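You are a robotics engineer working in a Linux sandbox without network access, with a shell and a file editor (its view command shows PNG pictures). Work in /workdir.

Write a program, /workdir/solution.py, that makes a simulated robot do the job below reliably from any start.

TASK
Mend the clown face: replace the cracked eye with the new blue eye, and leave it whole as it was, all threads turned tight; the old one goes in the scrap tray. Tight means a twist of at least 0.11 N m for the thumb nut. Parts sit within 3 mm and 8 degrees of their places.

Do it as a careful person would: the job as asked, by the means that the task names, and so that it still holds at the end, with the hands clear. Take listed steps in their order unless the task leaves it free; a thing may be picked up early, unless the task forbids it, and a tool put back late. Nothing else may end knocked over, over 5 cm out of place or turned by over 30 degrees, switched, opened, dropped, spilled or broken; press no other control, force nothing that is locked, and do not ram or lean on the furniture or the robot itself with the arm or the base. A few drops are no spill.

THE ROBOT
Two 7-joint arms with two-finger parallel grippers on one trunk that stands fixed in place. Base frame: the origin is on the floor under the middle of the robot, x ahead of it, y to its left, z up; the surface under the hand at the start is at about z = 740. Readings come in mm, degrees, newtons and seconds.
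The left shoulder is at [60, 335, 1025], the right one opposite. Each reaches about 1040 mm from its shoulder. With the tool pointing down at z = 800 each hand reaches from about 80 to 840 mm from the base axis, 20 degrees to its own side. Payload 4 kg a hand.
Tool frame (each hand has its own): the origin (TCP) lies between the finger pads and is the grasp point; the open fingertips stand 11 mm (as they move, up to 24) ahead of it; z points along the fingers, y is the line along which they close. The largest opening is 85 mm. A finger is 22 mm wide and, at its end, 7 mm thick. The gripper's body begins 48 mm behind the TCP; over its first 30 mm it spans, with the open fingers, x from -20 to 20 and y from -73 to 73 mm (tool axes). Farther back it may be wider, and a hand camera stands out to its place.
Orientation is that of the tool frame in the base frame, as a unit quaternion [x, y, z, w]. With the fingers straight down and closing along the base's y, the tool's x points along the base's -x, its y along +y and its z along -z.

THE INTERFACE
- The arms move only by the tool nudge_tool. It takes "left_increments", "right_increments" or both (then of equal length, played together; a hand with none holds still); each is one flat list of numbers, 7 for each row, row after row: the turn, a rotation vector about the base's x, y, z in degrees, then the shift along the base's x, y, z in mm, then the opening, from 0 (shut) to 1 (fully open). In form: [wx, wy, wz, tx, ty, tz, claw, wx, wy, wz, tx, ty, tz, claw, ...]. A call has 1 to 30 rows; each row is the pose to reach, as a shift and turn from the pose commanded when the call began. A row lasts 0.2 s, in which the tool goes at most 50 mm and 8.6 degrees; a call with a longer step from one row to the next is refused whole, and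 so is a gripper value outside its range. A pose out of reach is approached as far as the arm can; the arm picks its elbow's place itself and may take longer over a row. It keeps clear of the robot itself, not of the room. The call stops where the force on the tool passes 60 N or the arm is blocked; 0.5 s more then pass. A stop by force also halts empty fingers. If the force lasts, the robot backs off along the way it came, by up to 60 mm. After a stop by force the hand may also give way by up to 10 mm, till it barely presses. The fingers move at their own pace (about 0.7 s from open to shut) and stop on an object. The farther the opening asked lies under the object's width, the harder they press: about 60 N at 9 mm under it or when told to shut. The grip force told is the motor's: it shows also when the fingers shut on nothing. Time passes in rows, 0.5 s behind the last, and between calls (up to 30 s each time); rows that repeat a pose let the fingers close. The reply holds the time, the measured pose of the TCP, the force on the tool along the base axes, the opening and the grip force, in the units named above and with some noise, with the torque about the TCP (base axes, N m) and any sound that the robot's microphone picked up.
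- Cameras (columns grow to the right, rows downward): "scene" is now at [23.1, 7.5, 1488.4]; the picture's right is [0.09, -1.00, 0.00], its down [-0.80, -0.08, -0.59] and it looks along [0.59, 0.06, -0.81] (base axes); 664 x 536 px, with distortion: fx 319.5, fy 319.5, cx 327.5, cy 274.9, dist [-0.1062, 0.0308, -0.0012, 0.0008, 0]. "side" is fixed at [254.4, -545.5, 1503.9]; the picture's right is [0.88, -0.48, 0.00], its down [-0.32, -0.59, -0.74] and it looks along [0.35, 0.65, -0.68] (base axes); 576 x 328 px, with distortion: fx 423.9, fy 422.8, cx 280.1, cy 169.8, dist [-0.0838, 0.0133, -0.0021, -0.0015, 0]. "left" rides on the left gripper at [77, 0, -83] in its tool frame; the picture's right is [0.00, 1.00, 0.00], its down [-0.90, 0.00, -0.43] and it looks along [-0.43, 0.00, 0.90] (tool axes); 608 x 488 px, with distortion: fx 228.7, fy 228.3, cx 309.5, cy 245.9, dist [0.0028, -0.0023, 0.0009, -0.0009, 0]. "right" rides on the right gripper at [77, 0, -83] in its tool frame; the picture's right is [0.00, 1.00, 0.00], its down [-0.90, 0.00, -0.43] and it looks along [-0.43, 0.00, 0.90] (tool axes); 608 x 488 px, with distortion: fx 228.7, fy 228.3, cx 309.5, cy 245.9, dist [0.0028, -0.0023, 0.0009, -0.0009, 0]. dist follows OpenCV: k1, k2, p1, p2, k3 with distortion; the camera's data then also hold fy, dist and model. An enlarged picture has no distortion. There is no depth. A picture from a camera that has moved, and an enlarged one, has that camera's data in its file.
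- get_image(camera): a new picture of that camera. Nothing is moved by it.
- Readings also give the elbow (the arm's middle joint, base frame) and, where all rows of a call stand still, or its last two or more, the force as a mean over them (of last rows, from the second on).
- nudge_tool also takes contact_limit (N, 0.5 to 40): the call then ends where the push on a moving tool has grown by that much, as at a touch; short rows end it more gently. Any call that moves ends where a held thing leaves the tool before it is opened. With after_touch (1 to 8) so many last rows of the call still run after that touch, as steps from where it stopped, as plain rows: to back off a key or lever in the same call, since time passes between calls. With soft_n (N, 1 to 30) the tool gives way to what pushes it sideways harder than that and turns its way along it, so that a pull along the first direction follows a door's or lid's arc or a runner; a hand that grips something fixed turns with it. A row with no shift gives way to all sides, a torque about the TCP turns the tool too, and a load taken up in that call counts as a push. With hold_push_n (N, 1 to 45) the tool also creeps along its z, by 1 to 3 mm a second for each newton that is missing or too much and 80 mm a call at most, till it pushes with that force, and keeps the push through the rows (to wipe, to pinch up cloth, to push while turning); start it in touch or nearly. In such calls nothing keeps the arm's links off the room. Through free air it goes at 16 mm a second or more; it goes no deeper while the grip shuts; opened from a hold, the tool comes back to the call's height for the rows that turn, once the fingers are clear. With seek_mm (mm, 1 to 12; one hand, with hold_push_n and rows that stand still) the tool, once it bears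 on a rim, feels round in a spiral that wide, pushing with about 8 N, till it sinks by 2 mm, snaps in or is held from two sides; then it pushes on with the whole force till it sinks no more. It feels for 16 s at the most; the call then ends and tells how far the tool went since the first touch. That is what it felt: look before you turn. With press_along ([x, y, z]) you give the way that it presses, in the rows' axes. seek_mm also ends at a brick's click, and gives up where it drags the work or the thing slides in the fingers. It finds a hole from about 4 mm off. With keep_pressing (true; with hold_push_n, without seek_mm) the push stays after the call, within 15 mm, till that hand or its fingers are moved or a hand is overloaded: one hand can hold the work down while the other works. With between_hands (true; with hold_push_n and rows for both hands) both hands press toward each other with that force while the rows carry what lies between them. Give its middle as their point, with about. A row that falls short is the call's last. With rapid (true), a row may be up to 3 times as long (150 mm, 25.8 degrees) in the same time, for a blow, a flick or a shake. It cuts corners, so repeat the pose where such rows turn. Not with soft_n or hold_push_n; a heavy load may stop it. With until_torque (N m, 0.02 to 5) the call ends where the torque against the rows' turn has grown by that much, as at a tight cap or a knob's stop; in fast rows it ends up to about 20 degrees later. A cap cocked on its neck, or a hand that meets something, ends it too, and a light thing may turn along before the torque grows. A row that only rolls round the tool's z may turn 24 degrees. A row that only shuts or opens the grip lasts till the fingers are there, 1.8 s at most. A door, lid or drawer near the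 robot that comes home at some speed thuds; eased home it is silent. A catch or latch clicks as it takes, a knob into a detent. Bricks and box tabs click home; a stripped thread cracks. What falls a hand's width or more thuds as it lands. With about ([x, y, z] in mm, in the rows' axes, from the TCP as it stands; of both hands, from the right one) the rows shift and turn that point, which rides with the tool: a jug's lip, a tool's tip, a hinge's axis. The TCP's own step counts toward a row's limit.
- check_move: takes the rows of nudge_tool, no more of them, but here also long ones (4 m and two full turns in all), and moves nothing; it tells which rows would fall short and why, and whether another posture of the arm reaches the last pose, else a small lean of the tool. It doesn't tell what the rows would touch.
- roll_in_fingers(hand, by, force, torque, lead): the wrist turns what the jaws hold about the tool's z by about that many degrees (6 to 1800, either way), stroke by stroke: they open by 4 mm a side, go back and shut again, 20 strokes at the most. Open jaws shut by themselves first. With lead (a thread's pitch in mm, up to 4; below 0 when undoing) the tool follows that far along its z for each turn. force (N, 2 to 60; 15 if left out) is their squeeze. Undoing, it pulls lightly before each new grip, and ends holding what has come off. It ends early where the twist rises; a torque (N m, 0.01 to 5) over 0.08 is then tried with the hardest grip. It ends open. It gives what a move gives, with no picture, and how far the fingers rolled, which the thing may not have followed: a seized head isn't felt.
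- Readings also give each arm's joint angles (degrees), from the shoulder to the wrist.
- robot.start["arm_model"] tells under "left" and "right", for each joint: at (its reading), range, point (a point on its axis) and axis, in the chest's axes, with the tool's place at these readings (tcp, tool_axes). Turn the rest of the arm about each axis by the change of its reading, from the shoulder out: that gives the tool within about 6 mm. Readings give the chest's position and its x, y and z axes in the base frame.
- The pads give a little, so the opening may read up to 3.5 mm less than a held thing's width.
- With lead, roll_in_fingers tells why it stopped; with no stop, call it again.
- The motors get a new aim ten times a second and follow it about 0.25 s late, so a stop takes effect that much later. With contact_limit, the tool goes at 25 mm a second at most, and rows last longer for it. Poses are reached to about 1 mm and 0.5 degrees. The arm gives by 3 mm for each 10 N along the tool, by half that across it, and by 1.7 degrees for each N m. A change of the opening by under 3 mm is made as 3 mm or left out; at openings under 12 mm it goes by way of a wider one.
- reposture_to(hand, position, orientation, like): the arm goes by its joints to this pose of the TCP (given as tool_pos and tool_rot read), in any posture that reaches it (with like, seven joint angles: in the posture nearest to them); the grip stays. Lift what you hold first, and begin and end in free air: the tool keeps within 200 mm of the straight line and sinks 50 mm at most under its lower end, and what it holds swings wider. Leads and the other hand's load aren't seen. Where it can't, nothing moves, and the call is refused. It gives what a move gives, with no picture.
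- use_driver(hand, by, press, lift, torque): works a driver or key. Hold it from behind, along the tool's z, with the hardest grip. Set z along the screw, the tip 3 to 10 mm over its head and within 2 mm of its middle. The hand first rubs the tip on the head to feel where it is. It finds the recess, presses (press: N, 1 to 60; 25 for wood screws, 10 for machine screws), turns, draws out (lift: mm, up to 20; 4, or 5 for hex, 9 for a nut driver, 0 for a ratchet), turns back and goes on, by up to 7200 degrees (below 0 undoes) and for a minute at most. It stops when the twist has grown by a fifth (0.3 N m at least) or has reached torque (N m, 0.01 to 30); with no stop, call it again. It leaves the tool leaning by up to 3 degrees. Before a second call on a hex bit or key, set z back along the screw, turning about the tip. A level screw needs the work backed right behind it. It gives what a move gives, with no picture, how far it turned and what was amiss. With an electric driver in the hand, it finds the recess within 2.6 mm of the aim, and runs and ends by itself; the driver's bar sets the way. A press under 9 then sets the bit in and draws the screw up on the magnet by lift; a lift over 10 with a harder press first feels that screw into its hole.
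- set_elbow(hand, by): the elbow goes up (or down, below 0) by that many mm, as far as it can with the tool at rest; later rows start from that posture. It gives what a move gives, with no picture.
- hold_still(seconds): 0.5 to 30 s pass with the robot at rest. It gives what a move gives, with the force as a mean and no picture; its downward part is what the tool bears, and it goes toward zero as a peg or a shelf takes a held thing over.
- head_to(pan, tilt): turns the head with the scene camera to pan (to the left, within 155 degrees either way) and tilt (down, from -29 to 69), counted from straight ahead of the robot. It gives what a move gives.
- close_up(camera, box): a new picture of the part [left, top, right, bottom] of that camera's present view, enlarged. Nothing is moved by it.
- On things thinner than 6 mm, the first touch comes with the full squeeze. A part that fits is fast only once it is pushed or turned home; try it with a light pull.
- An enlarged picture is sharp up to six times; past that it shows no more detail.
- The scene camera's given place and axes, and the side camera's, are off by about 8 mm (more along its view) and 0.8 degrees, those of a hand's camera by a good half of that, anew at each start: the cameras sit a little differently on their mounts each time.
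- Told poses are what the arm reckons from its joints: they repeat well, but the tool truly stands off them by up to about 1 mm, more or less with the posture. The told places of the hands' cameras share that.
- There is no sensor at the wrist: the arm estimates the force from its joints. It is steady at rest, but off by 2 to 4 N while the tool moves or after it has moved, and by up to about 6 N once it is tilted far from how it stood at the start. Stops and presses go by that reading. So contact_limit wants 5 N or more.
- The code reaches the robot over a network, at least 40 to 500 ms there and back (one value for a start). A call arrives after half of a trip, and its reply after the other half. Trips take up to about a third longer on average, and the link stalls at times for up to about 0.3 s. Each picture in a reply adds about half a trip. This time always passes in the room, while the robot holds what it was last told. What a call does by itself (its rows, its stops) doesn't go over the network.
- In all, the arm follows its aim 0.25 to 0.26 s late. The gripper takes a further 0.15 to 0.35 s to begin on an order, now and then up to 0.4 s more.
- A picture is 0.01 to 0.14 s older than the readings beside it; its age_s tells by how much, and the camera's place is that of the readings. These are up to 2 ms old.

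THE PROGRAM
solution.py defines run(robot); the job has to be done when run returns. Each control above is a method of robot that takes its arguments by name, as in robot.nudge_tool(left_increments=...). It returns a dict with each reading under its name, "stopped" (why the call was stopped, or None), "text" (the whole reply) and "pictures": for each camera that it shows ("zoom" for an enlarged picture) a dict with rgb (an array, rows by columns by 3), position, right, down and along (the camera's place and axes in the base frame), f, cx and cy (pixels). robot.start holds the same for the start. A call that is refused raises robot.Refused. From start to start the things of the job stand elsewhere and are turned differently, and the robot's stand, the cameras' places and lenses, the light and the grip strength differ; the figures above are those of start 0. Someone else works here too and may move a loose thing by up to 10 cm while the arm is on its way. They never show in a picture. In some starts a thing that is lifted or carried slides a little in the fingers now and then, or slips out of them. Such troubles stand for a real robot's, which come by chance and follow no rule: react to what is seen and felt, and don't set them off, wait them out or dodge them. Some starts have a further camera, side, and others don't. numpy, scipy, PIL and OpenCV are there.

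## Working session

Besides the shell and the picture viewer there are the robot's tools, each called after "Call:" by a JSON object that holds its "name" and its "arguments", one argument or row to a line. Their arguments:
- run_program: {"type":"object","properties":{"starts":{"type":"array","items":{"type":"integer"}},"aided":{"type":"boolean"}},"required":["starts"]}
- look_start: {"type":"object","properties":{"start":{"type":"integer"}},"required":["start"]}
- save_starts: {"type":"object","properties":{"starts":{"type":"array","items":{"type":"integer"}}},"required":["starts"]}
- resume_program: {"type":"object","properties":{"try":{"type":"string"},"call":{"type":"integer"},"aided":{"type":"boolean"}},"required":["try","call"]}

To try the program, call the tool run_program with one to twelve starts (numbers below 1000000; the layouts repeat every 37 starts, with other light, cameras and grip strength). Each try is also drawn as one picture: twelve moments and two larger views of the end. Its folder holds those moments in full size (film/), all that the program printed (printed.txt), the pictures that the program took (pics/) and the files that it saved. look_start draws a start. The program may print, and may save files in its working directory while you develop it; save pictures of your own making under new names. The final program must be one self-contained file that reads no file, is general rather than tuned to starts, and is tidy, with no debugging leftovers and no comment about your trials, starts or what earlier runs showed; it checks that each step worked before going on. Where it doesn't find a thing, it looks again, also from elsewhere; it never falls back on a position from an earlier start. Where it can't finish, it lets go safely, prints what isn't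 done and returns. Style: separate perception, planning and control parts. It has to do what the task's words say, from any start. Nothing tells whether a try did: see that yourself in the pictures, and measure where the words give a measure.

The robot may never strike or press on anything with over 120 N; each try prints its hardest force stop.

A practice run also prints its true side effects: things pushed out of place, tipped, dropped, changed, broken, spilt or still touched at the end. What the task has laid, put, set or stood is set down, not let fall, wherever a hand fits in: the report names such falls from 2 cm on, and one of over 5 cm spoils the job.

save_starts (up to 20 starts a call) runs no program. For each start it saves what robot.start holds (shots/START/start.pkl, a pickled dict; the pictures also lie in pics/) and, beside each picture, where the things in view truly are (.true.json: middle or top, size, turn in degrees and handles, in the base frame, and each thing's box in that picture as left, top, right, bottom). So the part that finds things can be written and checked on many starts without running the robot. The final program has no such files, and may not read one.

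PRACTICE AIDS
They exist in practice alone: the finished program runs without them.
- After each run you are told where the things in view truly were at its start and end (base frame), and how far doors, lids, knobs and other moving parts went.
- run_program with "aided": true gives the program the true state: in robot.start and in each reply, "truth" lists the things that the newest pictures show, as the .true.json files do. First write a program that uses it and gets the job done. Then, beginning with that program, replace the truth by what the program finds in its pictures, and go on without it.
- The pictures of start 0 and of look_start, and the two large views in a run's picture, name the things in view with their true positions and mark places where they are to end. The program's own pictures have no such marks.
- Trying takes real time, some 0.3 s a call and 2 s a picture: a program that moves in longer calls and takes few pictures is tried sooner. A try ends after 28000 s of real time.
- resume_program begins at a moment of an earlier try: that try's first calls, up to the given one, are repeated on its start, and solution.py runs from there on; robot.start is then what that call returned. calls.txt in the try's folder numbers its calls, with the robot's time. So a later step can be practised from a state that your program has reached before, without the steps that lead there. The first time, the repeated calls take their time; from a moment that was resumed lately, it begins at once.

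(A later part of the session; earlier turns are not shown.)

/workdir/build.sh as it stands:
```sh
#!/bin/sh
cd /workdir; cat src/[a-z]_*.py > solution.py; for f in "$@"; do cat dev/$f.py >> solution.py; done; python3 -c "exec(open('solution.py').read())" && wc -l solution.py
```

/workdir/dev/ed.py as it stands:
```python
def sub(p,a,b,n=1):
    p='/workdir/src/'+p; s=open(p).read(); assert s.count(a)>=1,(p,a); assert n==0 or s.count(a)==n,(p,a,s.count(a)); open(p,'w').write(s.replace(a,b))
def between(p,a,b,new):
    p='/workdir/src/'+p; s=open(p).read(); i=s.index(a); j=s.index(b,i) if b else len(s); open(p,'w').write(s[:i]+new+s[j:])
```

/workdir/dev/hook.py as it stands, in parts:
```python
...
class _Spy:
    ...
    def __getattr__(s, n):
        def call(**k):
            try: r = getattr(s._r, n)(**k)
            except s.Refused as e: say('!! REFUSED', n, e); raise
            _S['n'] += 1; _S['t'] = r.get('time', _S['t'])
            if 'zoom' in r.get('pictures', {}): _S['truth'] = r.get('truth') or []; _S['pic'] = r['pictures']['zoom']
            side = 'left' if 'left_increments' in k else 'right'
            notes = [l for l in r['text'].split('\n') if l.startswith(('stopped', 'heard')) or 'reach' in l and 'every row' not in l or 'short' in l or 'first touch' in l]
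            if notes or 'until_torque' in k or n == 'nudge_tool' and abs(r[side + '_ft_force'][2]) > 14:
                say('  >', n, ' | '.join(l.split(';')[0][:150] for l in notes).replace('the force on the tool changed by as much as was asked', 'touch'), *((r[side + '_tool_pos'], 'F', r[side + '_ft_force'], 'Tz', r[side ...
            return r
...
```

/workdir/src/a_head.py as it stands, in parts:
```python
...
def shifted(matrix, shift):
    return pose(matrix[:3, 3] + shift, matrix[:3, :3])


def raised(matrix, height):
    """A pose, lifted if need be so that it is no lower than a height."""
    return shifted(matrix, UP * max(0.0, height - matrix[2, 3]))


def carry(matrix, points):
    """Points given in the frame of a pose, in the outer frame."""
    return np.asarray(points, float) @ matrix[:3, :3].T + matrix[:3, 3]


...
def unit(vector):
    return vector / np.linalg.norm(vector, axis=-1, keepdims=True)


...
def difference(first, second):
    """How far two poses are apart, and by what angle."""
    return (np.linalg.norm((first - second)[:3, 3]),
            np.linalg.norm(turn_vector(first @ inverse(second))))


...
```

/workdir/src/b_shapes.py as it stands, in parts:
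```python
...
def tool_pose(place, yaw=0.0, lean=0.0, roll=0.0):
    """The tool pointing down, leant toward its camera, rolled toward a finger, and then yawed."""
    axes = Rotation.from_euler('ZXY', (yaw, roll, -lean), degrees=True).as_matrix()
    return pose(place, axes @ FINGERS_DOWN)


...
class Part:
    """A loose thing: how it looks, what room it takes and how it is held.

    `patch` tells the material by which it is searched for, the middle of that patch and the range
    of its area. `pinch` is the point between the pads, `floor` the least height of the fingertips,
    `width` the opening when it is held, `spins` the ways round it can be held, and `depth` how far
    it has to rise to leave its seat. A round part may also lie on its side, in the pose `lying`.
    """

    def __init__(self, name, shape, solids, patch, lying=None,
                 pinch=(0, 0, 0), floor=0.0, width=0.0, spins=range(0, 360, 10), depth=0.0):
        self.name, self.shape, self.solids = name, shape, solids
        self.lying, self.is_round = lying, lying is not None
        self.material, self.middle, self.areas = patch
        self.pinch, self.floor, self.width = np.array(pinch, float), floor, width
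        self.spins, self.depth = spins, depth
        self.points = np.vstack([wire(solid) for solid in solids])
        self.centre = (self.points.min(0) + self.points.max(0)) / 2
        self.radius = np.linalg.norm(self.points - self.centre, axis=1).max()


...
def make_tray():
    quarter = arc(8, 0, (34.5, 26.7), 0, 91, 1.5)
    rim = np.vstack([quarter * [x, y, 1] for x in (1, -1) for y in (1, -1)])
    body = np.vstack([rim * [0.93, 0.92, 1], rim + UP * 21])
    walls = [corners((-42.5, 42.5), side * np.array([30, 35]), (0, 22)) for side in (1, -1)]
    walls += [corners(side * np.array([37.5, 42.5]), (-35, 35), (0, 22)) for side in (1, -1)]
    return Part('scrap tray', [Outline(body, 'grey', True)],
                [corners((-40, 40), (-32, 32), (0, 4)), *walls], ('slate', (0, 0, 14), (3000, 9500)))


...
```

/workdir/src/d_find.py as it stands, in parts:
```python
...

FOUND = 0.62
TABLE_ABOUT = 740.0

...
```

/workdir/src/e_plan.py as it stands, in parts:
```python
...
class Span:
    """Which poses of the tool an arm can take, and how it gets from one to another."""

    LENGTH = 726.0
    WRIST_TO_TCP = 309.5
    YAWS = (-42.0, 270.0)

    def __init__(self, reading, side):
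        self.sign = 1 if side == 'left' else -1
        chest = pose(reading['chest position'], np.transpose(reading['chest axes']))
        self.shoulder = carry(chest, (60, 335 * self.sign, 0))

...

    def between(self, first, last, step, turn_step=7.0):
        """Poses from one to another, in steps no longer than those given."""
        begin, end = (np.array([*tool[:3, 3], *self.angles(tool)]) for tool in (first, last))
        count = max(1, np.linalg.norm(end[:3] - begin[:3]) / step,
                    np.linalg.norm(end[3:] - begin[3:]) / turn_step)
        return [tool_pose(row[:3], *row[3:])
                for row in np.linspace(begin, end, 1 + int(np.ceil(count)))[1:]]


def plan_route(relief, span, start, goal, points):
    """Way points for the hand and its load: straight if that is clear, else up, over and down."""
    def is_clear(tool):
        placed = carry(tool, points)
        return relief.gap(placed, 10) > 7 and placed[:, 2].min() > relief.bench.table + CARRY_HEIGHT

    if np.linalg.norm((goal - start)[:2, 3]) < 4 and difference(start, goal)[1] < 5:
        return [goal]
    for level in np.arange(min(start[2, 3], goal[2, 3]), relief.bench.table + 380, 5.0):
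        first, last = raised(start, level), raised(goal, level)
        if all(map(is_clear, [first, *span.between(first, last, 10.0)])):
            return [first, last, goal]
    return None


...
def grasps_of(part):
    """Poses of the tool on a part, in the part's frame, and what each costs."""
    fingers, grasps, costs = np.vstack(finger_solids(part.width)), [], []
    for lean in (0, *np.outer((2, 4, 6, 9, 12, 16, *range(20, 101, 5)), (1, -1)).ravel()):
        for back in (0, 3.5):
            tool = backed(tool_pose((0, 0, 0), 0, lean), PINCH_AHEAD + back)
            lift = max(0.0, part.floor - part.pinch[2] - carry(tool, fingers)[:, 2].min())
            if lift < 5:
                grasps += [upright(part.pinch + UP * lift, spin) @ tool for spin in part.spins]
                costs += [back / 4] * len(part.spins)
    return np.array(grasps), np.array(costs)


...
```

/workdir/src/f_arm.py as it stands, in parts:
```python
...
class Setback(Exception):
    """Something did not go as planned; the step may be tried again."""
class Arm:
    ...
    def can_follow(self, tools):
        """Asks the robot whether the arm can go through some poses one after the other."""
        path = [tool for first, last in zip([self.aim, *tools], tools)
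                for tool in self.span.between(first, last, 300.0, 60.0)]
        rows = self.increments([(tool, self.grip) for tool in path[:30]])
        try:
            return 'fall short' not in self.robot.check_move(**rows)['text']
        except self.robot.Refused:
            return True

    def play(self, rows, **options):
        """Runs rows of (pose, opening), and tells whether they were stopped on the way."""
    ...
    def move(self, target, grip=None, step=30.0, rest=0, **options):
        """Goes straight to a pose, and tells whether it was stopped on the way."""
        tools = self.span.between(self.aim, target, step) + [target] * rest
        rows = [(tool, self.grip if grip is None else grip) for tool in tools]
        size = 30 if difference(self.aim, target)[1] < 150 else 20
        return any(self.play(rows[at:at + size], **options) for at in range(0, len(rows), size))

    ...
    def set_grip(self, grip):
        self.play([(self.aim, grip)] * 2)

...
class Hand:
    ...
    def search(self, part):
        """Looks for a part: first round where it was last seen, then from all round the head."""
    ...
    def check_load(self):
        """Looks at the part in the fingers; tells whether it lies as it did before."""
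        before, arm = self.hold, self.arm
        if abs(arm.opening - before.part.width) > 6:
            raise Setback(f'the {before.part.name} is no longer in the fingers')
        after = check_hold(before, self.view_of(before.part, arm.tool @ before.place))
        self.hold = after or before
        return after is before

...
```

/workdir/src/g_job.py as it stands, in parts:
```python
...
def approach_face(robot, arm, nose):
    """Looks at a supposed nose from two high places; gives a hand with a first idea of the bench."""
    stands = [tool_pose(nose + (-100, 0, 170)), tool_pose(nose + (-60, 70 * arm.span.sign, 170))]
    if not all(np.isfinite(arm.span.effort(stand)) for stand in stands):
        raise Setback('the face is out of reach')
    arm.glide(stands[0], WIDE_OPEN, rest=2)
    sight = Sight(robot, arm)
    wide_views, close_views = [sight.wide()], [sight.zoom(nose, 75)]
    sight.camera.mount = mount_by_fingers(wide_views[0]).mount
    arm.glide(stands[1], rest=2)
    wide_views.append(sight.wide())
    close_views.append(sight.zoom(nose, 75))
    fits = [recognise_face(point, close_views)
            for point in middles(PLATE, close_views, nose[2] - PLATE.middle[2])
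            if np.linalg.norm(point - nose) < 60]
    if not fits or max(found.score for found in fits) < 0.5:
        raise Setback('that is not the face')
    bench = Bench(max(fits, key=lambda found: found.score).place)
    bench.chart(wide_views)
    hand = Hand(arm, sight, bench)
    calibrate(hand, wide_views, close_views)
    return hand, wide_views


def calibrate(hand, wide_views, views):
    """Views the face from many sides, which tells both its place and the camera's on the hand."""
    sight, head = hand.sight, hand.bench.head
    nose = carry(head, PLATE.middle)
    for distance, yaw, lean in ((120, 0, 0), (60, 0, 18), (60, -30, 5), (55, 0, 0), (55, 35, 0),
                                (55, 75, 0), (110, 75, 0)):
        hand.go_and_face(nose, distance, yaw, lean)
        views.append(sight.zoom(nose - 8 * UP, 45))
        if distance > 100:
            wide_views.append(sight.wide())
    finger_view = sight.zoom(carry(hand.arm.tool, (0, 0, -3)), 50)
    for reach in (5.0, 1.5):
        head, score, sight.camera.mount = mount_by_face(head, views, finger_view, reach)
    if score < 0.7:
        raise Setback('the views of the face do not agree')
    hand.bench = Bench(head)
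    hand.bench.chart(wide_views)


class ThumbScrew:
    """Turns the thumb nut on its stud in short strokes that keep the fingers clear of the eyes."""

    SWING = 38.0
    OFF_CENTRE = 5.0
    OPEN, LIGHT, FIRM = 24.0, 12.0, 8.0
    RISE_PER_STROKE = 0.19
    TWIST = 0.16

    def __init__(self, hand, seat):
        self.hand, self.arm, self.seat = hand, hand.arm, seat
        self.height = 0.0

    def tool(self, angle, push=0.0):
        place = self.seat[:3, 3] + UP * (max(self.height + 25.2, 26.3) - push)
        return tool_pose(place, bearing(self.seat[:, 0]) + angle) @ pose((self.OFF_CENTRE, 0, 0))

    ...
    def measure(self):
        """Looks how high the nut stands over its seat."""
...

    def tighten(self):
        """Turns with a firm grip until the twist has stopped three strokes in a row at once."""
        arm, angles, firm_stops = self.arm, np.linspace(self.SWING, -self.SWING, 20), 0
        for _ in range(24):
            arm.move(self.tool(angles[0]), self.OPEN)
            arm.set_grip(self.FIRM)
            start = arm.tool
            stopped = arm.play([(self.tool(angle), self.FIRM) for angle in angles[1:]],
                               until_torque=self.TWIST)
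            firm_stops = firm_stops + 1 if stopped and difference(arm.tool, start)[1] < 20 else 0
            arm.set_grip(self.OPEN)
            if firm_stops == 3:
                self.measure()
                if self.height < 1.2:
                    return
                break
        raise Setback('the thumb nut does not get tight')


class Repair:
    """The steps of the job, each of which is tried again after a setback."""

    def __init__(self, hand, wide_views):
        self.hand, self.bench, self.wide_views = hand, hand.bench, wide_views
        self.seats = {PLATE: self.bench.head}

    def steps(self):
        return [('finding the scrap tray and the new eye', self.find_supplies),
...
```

View /workdir/m0.png

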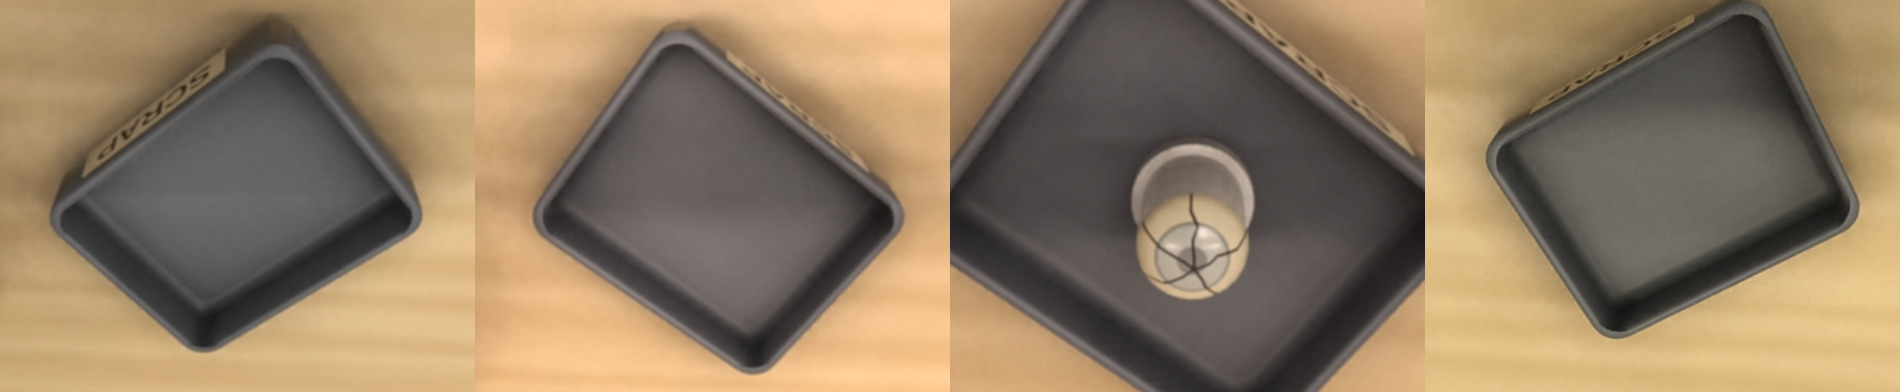

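```bash
cd /workdir && python3 - <<'E'
exec(open('/workdir/dev/ed.py').read())
sub('b_shapes.py','''    `patch` tells the material by which it is searched for, the middle of that patch and the range
    of its area. `pinch` is the point between the pads, `floor` the least height of the fingertips,
    `width` the opening when it is held, `spins` the ways round it can be held, and `depth` how far
    it has to rise to leave its seat. A round part may also lie on its side, in the pose `lying`.
    """

    def __init__(self, name, shape, solids, patch, lying=None,
''','''    `patch` tells the material by which it is searched for, the middle of that patch and the range
    of its area; `sure` is the share of its outline that has to be seen. A round part may also lie
    on its side, in the pose `lying`. `pinch` is the point between the pads, `floor` the least
    height of the fingertips, `width` the opening when it is held, `spins` the ways round it can be
    held, and `depth` how far it has to rise to leave its seat.
    """

    def __init__(self, name, shape, solids, patch, lying=None, sure=0.55,
''')
sub('b_shapes.py',"self.lying, self.is_round = lying, lying is not None","self.lying, self.is_round, self.sure = lying, lying is not None, sure")
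sub('b_shapes.py',"*walls], ('slate', (0, 0, 14), (3000, 9500)))","*walls],\n                ('slate', (0, 0, 14), (3000, 9500)), sure=0.37)")
sub('d_find.py',"FOUND = 0.62\n","")
sub('f_arm.py',"FOUND","part.sure",0)
sub('f_arm.py',"< 420","< 350")
sub('e_plan.py',"back / 4]","back / 2]")
sub('e_plan.py',"LENGTH = 726.0","LENGTH = 725.0")
sub('e_plan.py','''    def between(self''','''    def pulled_in(self, tool):
        """A pose, drawn toward the shoulder as far as need be for the arm to reach it."""
        wrist = carry(tool, (0, 0, -self.WRIST_TO_TCP)) - self.shoulder
        radius = np.sqrt(max((self.LENGTH + 3) ** 2 - wrist[2] ** 2, 0))
        return shifted(tool, min(radius - np.linalg.norm(wrist[:2]), 0) * unit(wrist * [1, 1, 0]))

    def between(self''')
sub('e_plan.py',"return [tool_pose(row[:3], *row[3:])\n","return [self.pulled_in(tool_pose(row[:3], *row[3:]))\n")
sub('e_plan.py',"first, last = raised(start, level), raised(goal, level)","first, last = (span.pulled_in(raised(tool, level)) for tool in (start, goal))")
between('g_job.py','    def tighten(self):','class Repair:','''    def firm_stroke(self, twist, swing):
        """A slow stroke with a firm grip that ends at a twist; tells whether it met that at once."""
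        arm = self.arm
        arm.move(self.tool(self.SWING), self.OPEN)
        arm.set_grip(self.FIRM)
        start = arm.tool
        rows = [(self.tool(self.SWING - angle), self.FIRM) for angle in np.arange(4, swing + 1, 4)]
        at_once = arm.play(rows, until_torque=twist) and difference(arm.tool, start)[1] < 20
        arm.set_grip(self.OPEN)
        return at_once

    def tighten(self):
        """Turns on until three strokes in a row meet the twist at once, then nips the nut up.

        One such stop alone proves little, since the torque reading wavers.
        """
        stops = 0
        for _ in range(24):
            stops = stops + 1 if self.firm_stroke(self.TWIST, 2 * self.SWING) else 0
            if stops == 3:
                self.firm_stroke(self.LAST_TWIST, 20)
                self.measure()
                if self.height < 1.2:
                    return
                break
        raise Setback('the thumb nut does not get tight')


''')
sub('g_job.py',"    TWIST = 0.16\n","    TWIST, LAST_TWIST = 0.16, 0.25\n")
E
cat > dev/sm.py <<'E'
import sys,re,glob,numpy as np
# summary of dev runs: sm.py 022 [-v]
runs=sorted(sum((glob.glob(f'/workdir/runs/{a}*') for a in sys.argv[1:] if a[0]!='-'),[]),key=lambda r:(r.split('/')[-1][:3],int(r.split('start')[-1])))
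sc={}
for r in runs:
    L=open(r+'/out.txt').read().split('\n'); ev=[]; cur=''; low=[]; tw=[]; snap=''; cal=''
    for l in L:
        m=re.search(r'\] +(take|put) (.*)',l); t=l[1:l.find(']')].replace(' ','',3)
        if m and m[1]=='take': cur=m[2].split(' P[')[0]
        if m and m[1]=='put': dest=m[2]
        m=re.search(r'= (refine|recognise|take_hold) (.*?) (Fit|Hold)\(([\d.]+)',l)
        if m:
            sc.setdefault((m[1],m[2]),[]).append(float(m[4]))
            if float(m[4])<(.45 if 'tray' in m[2] else .62): ev.append(f'{t} low {m[1]} {m[2]} {m[4]}')
        if 'mount_by_face' in l: cal=re.search(r'Fit\(([\d.]+)',l)[1]
        if 'check_hold' in l and not l.endswith('same'): ev.append(f'{t} slid {cur} '+l.split('check_hold')[1].strip()[:110])
        m=re.search(r'= lower +([-\d.]+)',l)
        if m: low.append(cur.split()[-1][0]+dest[:2]+'%.1f'%float(m[1]))
        if '!!' in l or 'first touch' in l or 'out of reach' in l or 'fall short' in l or 'passed its limit' in l or 'Traceback' in l or 'Error' in l or 'INJECT' in l or re.search('heard: (?!pop|snap)',l): ev.append(re.sub(' +',' ',l)[:170])
        if 'torque grew' in l: tw.append('%.0f/%s'%(38-float(l.split('yaw')[-1]),l.split('Tz')[1].split()[0]))
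        if 'heard: snap' in l: snap=re.search(r'F \[.*?, .*?, (.*?)\]',l)[1]+'N g'+l.split(' g ')[1].split()[0]
    print('##',r.split('/')[-1],L[-2][:12],open(r+'/printed.txt').read()[:60].strip()[:40],'cal',cal,'snap',snap,'|',*low,'|',*tw[-5:])
    for e in ev[:(99 if '-v' in sys.argv else 9)]: print('     ',e)
if '-s' in sys.argv:
    for k,v in sorted(sc.items()): print(k,len(v),np.percentile(v,[0,5,25,50]).round(2))
E
python3 dev/sm.py 021_start18; ./build.sh hook; rm -f out.txt
```

```text
## 021_start18 [ 575 c294]  The clown face is mended, and the cracke cal 0.97 snap 37.0N g43.2 | pPa-0.1 nPa0.1 cPa-0.3 eSc-0.2 eSe-0.5 cSe0.0 nSe-0.7 pSe-0.0 | 2/-0.33 2/-0.28 2/-0.29
      67c53 slid face plate Hold(0.87 pinch[-0.   -0.12 16.35] swing4.1) err[0.7 0.9 0.6] yaw-90.0 tilt3
1781 solution.py
```

Call:
{"name": "run_program", "arguments": {
  "starts": [1,2,3,4,6,7,8,10,12,13,14,15],
  "aided": true
}}

```text
start 1: the program ran to its end; ended at 674 s after 293 calls; force stops 0; side effects: none; picture: runs/022_start1/film.png
truly, at the start (base frame, mm): blue eye middle [664.0, 103.0, 804.0], turned -90.0 degrees; blue eye middle [697.0, -62.0, 757.0], turned -16.0 degrees; face plate middle [655.0, 85.0, 818.0], turned -90.0 degrees; mend scrap top [656.0, 232.0, 744.0], turned 53.0 degrees; pinned hair strip middle [535.0, 404.0, 756.0], turned 0.0 degrees; scrap tray middle [656.0, 232.0, 751.0], turned 53.0 degrees; pinned hair strip middle [591.0, 404.0, 756.0], turned 0.0 degrees
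truly, at the end (base frame, mm): blue eye middle [664.0, 103.0, 804.0], turned -90.0 degrees; blue eye middle [664.0, 66.0, 804.0], turned 54.0 degrees; face plate middle [655.0, 85.0, 818.0], turned -89.0 degrees; cracked eye middle [654.0, 232.0, 761.0], turned -147.0 degrees; mend scrap top [656.0, 232.0, 744.0], turned 53.0 degrees; pinned hair strip middle [535.0, 404.0, 756.0], turned 0.0 degrees; pinned hair strip middle [591.0, 404.0, 756.0], turned 0.0 degrees; pinned hair strip middle [647.0, 404.0, 756.0], turned 0.0 degrees; purple doll t-shirt middle [683.0, -402.0, 761.0], its own corners (two of the hem, then the upper outer ends) [[622.0, -481.0, 742.0], [672.0, -466.0, 762.0], [777.0, -481.0, 743.0], [646.0, -309.0, 741.0]], the middle of its top edge [770.0, -431.0, 748.0], 26% lying open
The clown face is mended, and the cracked eye is in the scrap tray.

start 2: the program ran to its end; ended at 560 s after 308 calls; force stops 0; side effects: none; picture: runs/022_start2/film.png
truly, at the start (base frame, mm): blue eye middle [664.0, -47.0, 804.0], turned -90.0 degrees; blue eye middle [743.0, 31.0, 757.0], turned -15.0 degrees; face plate middle [655.0, -65.0, 818.0], turned -90.0 degrees; cracked eye middle [664.0, -83.0, 804.0], turned -90.0 degrees; mend scrap top [682.0, -218.0, 744.0], turned 5.0 degrees; pinned hair strip middle [535.0, 254.0, 756.0], turned 0.0 degrees; pinned hair strip middle [591.0, 254.0, 756.0], turned 0.0 degrees; scrap tray middle [682.0, -218.0, 751.0], turned 5.0 degrees; pinned hair strip middle [647.0, 254.0, 756.0], turned 0.0 degrees
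truly, at the end (base frame, mm): blue eye middle [664.0, -47.0, 804.0], turned -90.0 degrees; blue eye middle [664.0, -83.0, 804.0], turned -95.0 degrees; face plate middle [655.0, -65.0, 818.0], turned -89.0 degrees; cracked eye middle [681.0, -218.0, 761.0], turned -35.0 degrees; mend scrap top [682.0, -218.0, 744.0], turned 5.0 degrees; pinned hair strip middle [535.0, 254.0, 756.0], turned 0.0 degrees; pinned hair strip middle [591.0, 254.0, 756.0], turned 0.0 degrees; pinned hair strip middle [647.0, 254.0, 756.0], turned 0.0 degrees
The clown face is mended, and the cracked eye is in the scrap tray.

start 3: the program ran to its end; ended at 664 s after 339 calls; force stops 0; side effects: none; picture: runs/022_start3/film.png
truly, at the start (base frame, mm): blue eye middle [664.0, 3.0, 804.0], turned -90.0 degrees; blue eye middle [529.0, 108.0, 757.0], turned -92.0 degrees; face plate middle [655.0, -15.0, 818.0], turned -90.0 degrees; mend scrap top [504.0, -57.0, 744.0], turned 33.0 degrees; scrap tray middle [504.0, -57.0, 751.0], turned 33.0 degrees; pinned hair strip middle [535.0, 304.0, 756.0], turned 0.0 degrees; pinned hair strip middle [591.0, 304.0, 756.0], turned 0.0 degrees; pinned hair strip middle [647.0, 304.0, 756.0], turned 0.0 degrees
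truly, at the end (base frame, mm): blue eye middle [665.0, 2.0, 804.0], turned -79.0 degrees; blue eye middle [664.0, -33.0, 804.0], turned -146.0 degrees; face plate middle [655.0, -15.0, 818.0], turned -90.0 degrees; cracked eye middle [503.0, -57.0, 761.0], turned -37.0 degrees; mend scrap top [504.0, -57.0, 744.0], turned 33.0 degrees; pinned hair strip middle [535.0, 304.0, 756.0], turned 0.0 degrees; pinned hair strip middle [591.0, 304.0, 756.0], turned 0.0 degrees; pinned hair strip middle [647.0, 304.0, 756.0], turned 0.0 degrees
The clown face is mended, and the cracked eye is in the scrap tray.

start 4: the program ran to its end; ended at 510 s after 291 calls; force stops 0; side effects: none; picture: runs/022_start4/film.png
truly, at the start (base frame, mm): blue eye middle [614.0, 53.0, 804.0], turned -90.0 degrees; blue eye middle [562.0, 183.0, 757.0], turned 152.0 degrees; face plate middle [605.0, 35.0, 818.0], turned -90.0 degrees; mend scrap top [528.0, -114.0, 744.0], turned -97.0 degrees; pinned hair strip middle [485.0, 354.0, 756.0], turned 0.0 degrees; pinned hair strip middle [541.0, 354.0, 756.0], turned 0.0 degrees; pinned hair strip middle [597.0, 354.0, 756.0], turned 0.0 degrees; pinned hair strip middle [653.0, 354.0, 756.0], turned 0.0 degrees; scrap tray middle [528.0, -114.0, 751.0], turned -97.0 degrees; pinned hair strip middle [709.0, 354.0, 756.0], turned 0.0 degrees; pinned hair strip middle [765.0, 354.0, 756.0], turned 0.0 degrees
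truly, at the end (base frame, mm): blue eye middle [614.0, 53.0, 804.0], turned -90.0 degrees; blue eye middle [614.0, 17.0, 804.0], turned 112.0 degrees; face plate middle [605.0, 35.0, 818.0], turned -90.0 degrees; cracked eye middle [528.0, -114.0, 761.0], turned -47.0 degrees; mend scrap top [528.0, -114.0, 744.0], turned -97.0 degrees; pinned hair strip middle [485.0, 354.0, 756.0], turned 0.0 degrees; pinned hair strip middle [541.0, 354.0, 756.0], turned 0.0 degrees; pinned hair strip middle [597.0, 354.0, 756.0], turned 0.0 degrees; purple doll t-shirt middle [633.0, -452.0, 761.0], its own corners (two of the hem, then the upper outer ends) [[572.0, -531.0, 742.0], [622.0, -516.0, 762.0], [727.0, -531.0, 743.0], [596.0, -359.0, 741.0]], the middle of its top edge [720.0, -481.0, 748.0], 26% lying open; pinned hair strip middle [653.0, 354.0, 756.0], turned 0.0 degrees
The clown face is mended, and the cracked eye is in the scrap tray.

start 6: the program ran to its end; ended at 577 s after 308 calls; force stops 0; side effects: none; picture: runs/022_start6/film.png
truly, at the start (base frame, mm): blue eye middle [678.0, 204.0, 757.0], turned 167.0 degrees; face plate middle [655.0, 35.0, 818.0], turned -90.0 degrees; cracked eye middle [664.0, 17.0, 804.0], turned -90.0 degrees; mend scrap top [540.0, 98.0, 744.0], turned -101.0 degrees; pinned hair strip middle [535.0, 354.0, 756.0], turned 0.0 degrees; pinned hair strip middle [591.0, 354.0, 756.0], turned 0.0 degrees; pinned hair strip middle [647.0, 354.0, 756.0], turned 0.0 degrees; scrap tray middle [540.0, 98.0, 751.0], turned -101.0 degrees; pinned hair strip middle [703.0, 354.0, 756.0], turned 0.0 degrees; pinned hair strip middle [759.0, 354.0, 756.0], turned 0.0 degrees; pinned hair strip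 middle [815.0, 354.0, 756.0], turned 0.0 degrees
truly, at the end (base frame, mm): blue eye middle [664.0, 53.0, 804.0], turned -90.0 degrees; blue eye middle [664.0, 17.0, 804.0], turned -143.0 degrees; face plate middle [655.0, 35.0, 818.0], turned -90.0 degrees; cracked eye middle [541.0, 98.0, 761.0], turned -148.0 degrees; mend scrap top [540.0, 98.0, 744.0], turned -101.0 degrees; pinned hair strip middle [535.0, 354.0, 756.0], turned 0.0 degrees; pinned hair strip middle [591.0, 354.0, 756.0], turned 0.0 degrees; pinned hair strip middle [647.0, 354.0, 756.0], turned 0.0 degrees; purple doll t-shirt middle [683.0, -452.0, 761.0], its own corners (two of the hem, then the upper outer ends) [[622.0, -531.0, 742.0], [672.0, -516.0, 762.0], [777.0, -531.0, 743.0], [646.0, -359.0, 741.0]], the middle of its top edge [770.0, -481.0, 748.0], 26% lying open
The clown face is mended, and the cracked eye is in the scrap tray.

start 7: the program ran to its end; ended at 655 s after 322 calls; force stops 0; side effects: none; picture: runs/022_start7/film.png
truly, at the start (base frame, mm): blue eye middle [664.0, 53.0, 804.0], turned -90.0 degrees; blue eye middle [495.0, 137.0, 757.0], turned -37.0 degrees; face plate middle [655.0, 35.0, 818.0], turned -90.0 degrees; cracked eye middle [664.0, 17.0, 804.0], turned -90.0 degrees; mend scrap top [713.0, -84.0, 744.0], turned 7.0 degrees; pinned hair strip middle [535.0, 354.0, 756.0], turned 0.0 degrees; pinned hair strip middle [591.0, 354.0, 756.0], turned 0.0 degrees; pinned hair strip middle [647.0, 354.0, 756.0], turned 0.0 degrees; scrap tray middle [713.0, -84.0, 751.0], turned 7.0 degrees
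truly, at the end (base frame, mm): blue eye middle [665.0, 52.0, 804.0], turned -79.0 degrees; blue eye middle [663.0, 16.0, 804.0], turned -79.0 degrees; face plate middle [655.0, 35.0, 818.0], turned -89.0 degrees; cracked eye middle [713.0, -85.0, 761.0], turned -151.0 degrees; mend scrap top [713.0, -84.0, 744.0], turned 7.0 degrees; pinned hair strip middle [535.0, 354.0, 756.0], turned 0.0 degrees; pinned hair strip middle [591.0, 354.0, 756.0], turned 0.0 degrees; pinned hair strip middle [647.0, 354.0, 756.0], turned 0.0 degrees; purple doll t-shirt middle [683.0, -452.0, 761.0], its own corners (two of the hem, then the upper outer ends) [[622.0, -531.0, 742.0], [672.0, -516.0, 762.0], [777.0, -531.0, 743.0], [646.0, -359.0, 741.0]], the middle of its top edge [770.0, -481.0, 748.0], 26% lying open
The clown face is mended, and the cracked eye is in the scrap tray.

start 8: the program ran to its end; ended at 608 s after 310 calls; force stops 0; side effects: none; picture: runs/022_start8/film.png
truly, at the start (base frame, mm): blue eye middle [664.0, 3.0, 804.0], turned -90.0 degrees; blue eye middle [763.0, -31.0, 757.0], turned -134.0 degrees; face plate middle [655.0, -15.0, 818.0], turned -90.0 degrees; cracked eye middle [664.0, -33.0, 804.0], turned -90.0 degrees; mend scrap top [666.0, 123.0, 744.0], turned -51.0 degrees; pinned hair strip middle [535.0, 304.0, 756.0], turned 0.0 degrees; pinned hair strip middle [591.0, 304.0, 756.0], turned 0.0 degrees; scrap tray middle [666.0, 123.0, 751.0], turned -51.0 degrees; pinned hair strip middle [647.0, 304.0, 756.0], turned 0.0 degrees; pinned hair strip middle [703.0, 304.0, 756.0], turned 0.0 degrees
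truly, at the end (base frame, mm): blue eye middle [664.0, 3.0, 804.0], turned -90.0 degrees; blue eye middle [664.0, -33.0, 804.0], turned 166.0 degrees; face plate middle [655.0, -15.0, 818.0], turned -91.0 degrees; cracked eye middle [667.0, 125.0, 761.0], turned -19.0 degrees; mend scrap top [666.0, 123.0, 744.0], turned -51.0 degrees; pinned hair strip middle [535.0, 304.0, 756.0], turned 0.0 degrees; pinned hair strip middle [591.0, 304.0, 756.0], turned 0.0 degrees; pinned hair strip middle [647.0, 304.0, 756.0], turned 0.0 degrees
The clown face is mended, and the cracked eye is in the scrap tray.

start 10: the program ran to its end; ended at 574 s after 323 calls; force stops 0; side effects: none; picture: runs/022_start10/film.png
truly, at the start (base frame, mm): blue eye middle [664.0, 3.0, 804.0], turned -90.0 degrees; blue eye middle [724.0, 62.0, 757.0], turned 105.0 degrees; face plate middle [655.0, -15.0, 818.0], turned -90.0 degrees; mend scrap top [484.0, -22.0, 744.0], turned -51.0 degrees; scrap tray middle [484.0, -22.0, 751.0], turned -51.0 degrees; pinned hair strip middle [535.0, 304.0, 756.0], turned 0.0 degrees; pinned hair strip middle [591.0, 304.0, 756.0], turned 0.0 degrees; pinned hair strip middle [647.0, 304.0, 756.0], turned 0.0 degrees; leaflet middle [895.0, -136.0, 873.0], turned -102.0 degrees
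truly, at the end (base frame, mm): blue eye middle [664.0, 3.0, 804.0], turned -90.0 degrees; blue eye middle [664.0, -33.0, 804.0], turned 39.0 degrees; face plate middle [655.0, -15.0, 818.0], turned -89.0 degrees; cracked eye middle [484.0, -21.0, 761.0], turned -36.0 degrees; mend scrap top [484.0, -22.0, 744.0], turned -51.0 degrees; pinned hair strip middle [535.0, 304.0, 756.0], turned 0.0 degrees; pinned hair strip middle [591.0, 304.0, 756.0], turned 0.0 degrees; pinned hair strip middle [647.0, 304.0, 756.0], turned 0.0 degrees
The clown face is mended, and the cracked eye is in the scrap tray.

start 12: the program ran to its end; ended at 625 s after 333 calls; force stops 0; side effects: none; picture: runs/022_start12/film.png
truly, at the start (base frame, mm): blue eye middle [664.0, 103.0, 804.0], turned -90.0 degrees; blue eye middle [750.0, 124.0, 757.0], turned -104.0 degrees; face plate middle [655.0, 85.0, 818.0], turned -90.0 degrees; cracked eye middle [664.0, 67.0, 804.0], turned -90.0 degrees; mend scrap top [621.0, -55.0, 744.0], turned -114.0 degrees; pinned hair strip middle [535.0, 404.0, 756.0], turned 0.0 degrees; pinned hair strip middle [591.0, 404.0, 756.0], turned 0.0 degrees; pinned hair strip middle [647.0, 404.0, 756.0], turned 0.0 degrees; pinned hair strip middle [703.0, 404.0, 756.0], turned 0.0 degrees; scrap tray middle [621.0, -55.0, 751.0], turned -114.0 degrees; pinned hair strip middle [759.0, 404.0, 756.0], turned 0.0 degrees
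truly, at the end (base frame, mm): blue eye middle [663.0, 104.0, 804.0], turned -101.0 degrees; blue eye middle [664.0, 68.0, 804.0], turned -38.0 degrees; face plate middle [655.0, 85.0, 818.0], turned -88.0 degrees; cracked eye middle [622.0, -56.0, 761.0], turned -153.0 degrees; mend scrap top [621.0, -55.0, 744.0], turned -114.0 degrees; pinned hair strip middle [535.0, 404.0, 756.0], turned 0.0 degrees; pinned hair strip middle [591.0, 404.0, 756.0], turned 0.0 degrees; pinned hair strip middle [647.0, 404.0, 756.0], turned 0.0 degrees; purple doll t-shirt middle [683.0, -402.0, 761.0], its own corners (two of the hem, then the upper outer ends) [[622.0, -481.0, 742.0], [672.0, -466.0, 762.0], [777.0, -481.0, 743.0], [646.0, -309.0, 741.0]], the middle of its top edge [770.0, -431.0, 748.0], 26% lying open
The clown face is mended, and the cracked eye is in the scrap tray.

start 13: the program ran to its end; ended at 832 s after 475 calls; force stops 0; side effects: none; picture: runs/022_start13/film.png
truly, at the start (base frame, mm): blue eye middle [664.0, -97.0, 804.0], turned -90.0 degrees; blue eye middle [668.0, -14.0, 757.0], turned -150.0 degrees; face plate middle [655.0, -115.0, 818.0], turned -90.0 degrees; cracked eye middle [664.0, -133.0, 804.0], turned -90.0 degrees; mend scrap top [467.0, -76.0, 744.0], turned 50.0 degrees; pinned hair strip middle [535.0, 204.0, 756.0], turned 0.0 degrees; pinned hair strip middle [591.0, 204.0, 756.0], turned 0.0 degrees; pinned hair strip middle [647.0, 204.0, 756.0], turned 0.0 degrees; pinned hair strip middle [703.0, 204.0, 756.0], turned 0.0 degrees; pinned hair strip middle [759.0, 204.0, 756.0], turned 0.0 degrees; scrap tray middle [467.0, -76.0, 751.0], turned 50.0 degrees; pinned hair strip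 middle [815.0, 204.0, 756.0], turned 0.0 degrees
truly, at the end (base frame, mm): blue eye middle [664.0, -97.0, 804.0], turned -91.0 degrees; blue eye middle [664.0, -133.0, 804.0], turned 160.0 degrees; face plate middle [655.0, -115.0, 818.0], turned -89.0 degrees; cracked eye middle [466.0, -75.0, 761.0], turned -41.0 degrees; mend scrap top [467.0, -76.0, 744.0], turned 50.0 degrees; pinned hair strip middle [535.0, 204.0, 756.0], turned 0.0 degrees; doll eye box middle [535.0, 620.0, 748.0], turned -6.0 degrees; pinned hair strip middle [591.0, 204.0, 756.0], turned 0.0 degrees
The clown face is mended, and the cracked eye is in the scrap tray.

start 14: the program ran to its end; ended at 582 s after 299 calls; force stops 0; side effects: none; picture: runs/022_start14/film.png
truly, at the start (base frame, mm): blue eye middle [614.0, 103.0, 804.0], turned -90.0 degrees; blue eye middle [606.0, -18.0, 757.0], turned -109.0 degrees; face plate middle [605.0, 85.0, 818.0], turned -90.0 degrees; cracked eye middle [614.0, 67.0, 804.0], turned -90.0 degrees; mend scrap top [579.0, 246.0, 744.0], turned 142.0 degrees; scrap tray middle [579.0, 246.0, 751.0], turned 142.0 degrees; pinned hair strip middle [485.0, 404.0, 756.0], turned 0.0 degrees; pinned hair strip middle [541.0, 404.0, 756.0], turned 0.0 degrees; pinned hair strip middle [597.0, 404.0, 756.0], turned 0.0 degrees; purple doll t-shirt middle [633.0, -402.0, 761.0], its own corners (two of the hem, then the upper outer ends) [[572.0, -481.0, 742.0], [622.0, -466.0, 762.0], [727.0, -481.0, 743.0], [596.0, -309.0, 741.0]], the middle of its top edge [720.0, -431.0, 748.0], 26% lying open
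truly, at the end (base frame, mm): blue eye middle [614.0, 103.0, 804.0], turned -90.0 degrees; blue eye middle [614.0, 67.0, 804.0], turned -148.0 degrees; face plate middle [605.0, 85.0, 818.0], turned -89.0 degrees; cracked eye middle [578.0, 246.0, 761.0], turned -149.0 degrees; mend scrap top [579.0, 246.0, 744.0], turned 142.0 degrees; pinned hair strip middle [485.0, 404.0, 756.0], turned 0.0 degrees; pinned hair strip middle [541.0, 404.0, 756.0], turned 0.0 degrees; pinned hair strip middle [597.0, 404.0, 756.0], turned 0.0 degrees; purple doll t-shirt middle [633.0, -402.0, 761.0], its own corners (two of the hem, then the upper outer ends) [[572.0, -481.0, 742.0], [622.0, -466.0, 762.0], [727.0, -481.0, 743.0], [596.0, -309.0, 741.0]], the middle of its top edge [720.0, -431.0, 748.0], 26% lying open; scrap tray middle [579.0, 246.0, 751.0], turned 142.0 degrees; pinned hair strip middle [653.0, 404.0, 756.0], turned 0.0 degrees
The clown face is mended, and the cracked eye is in the scrap tray.

start 15: the program ran to its end; ended at 537 s after 308 calls; force stops 0; side effects: none; picture: runs/022_start15/film.png
truly, at the start (base frame, mm): blue eye middle [633.0, 118.0, 757.0], turned 6.0 degrees; face plate middle [605.0, 35.0, 818.0], turned -90.0 degrees; cracked eye middle [614.0, 17.0, 804.0], turned -90.0 degrees; mend scrap top [595.0, -158.0, 744.0], turned -97.0 degrees; pinned hair strip middle [485.0, 354.0, 756.0], turned 0.0 degrees; scrap tray middle [595.0, -158.0, 751.0], turned -97.0 degrees; pinned hair strip middle [541.0, 354.0, 756.0], turned 0.0 degrees; pinned hair strip middle [597.0, 354.0, 756.0], turned 0.0 degrees
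truly, at the end (base frame, mm): blue eye middle [614.0, 53.0, 804.0], turned -90.0 degrees; blue eye middle [614.0, 17.0, 804.0], turned -64.0 degrees; face plate middle [605.0, 35.0, 818.0], turned -88.0 degrees; cracked eye middle [596.0, -158.0, 761.0], turned -147.0 degrees; mend scrap top [595.0, -158.0, 744.0], turned -97.0 degrees; pinned hair strip middle [485.0, 354.0, 756.0], turned 0.0 degrees; pinned hair strip middle [541.0, 354.0, 756.0], turned 0.0 degrees; pinned hair strip middle [597.0, 354.0, 756.0], turned 0.0 degrees; purple doll t-shirt middle [633.0, -452.0, 761.0], its own corners (two of the hem, then the upper outer ends) [[572.0, -531.0, 742.0], [622.0, -516.0, 762.0], [727.0, -531.0, 743.0], [596.0, -359.0, 741.0]], the middle of its top edge [720.0, -481.0, 748.0], 26% lying open; pinned hair strip middle [653.0, 354.0, 756.0], turned 0.0 degrees
The clown face is mended, and the cracked eye is in the scrap tray.
```

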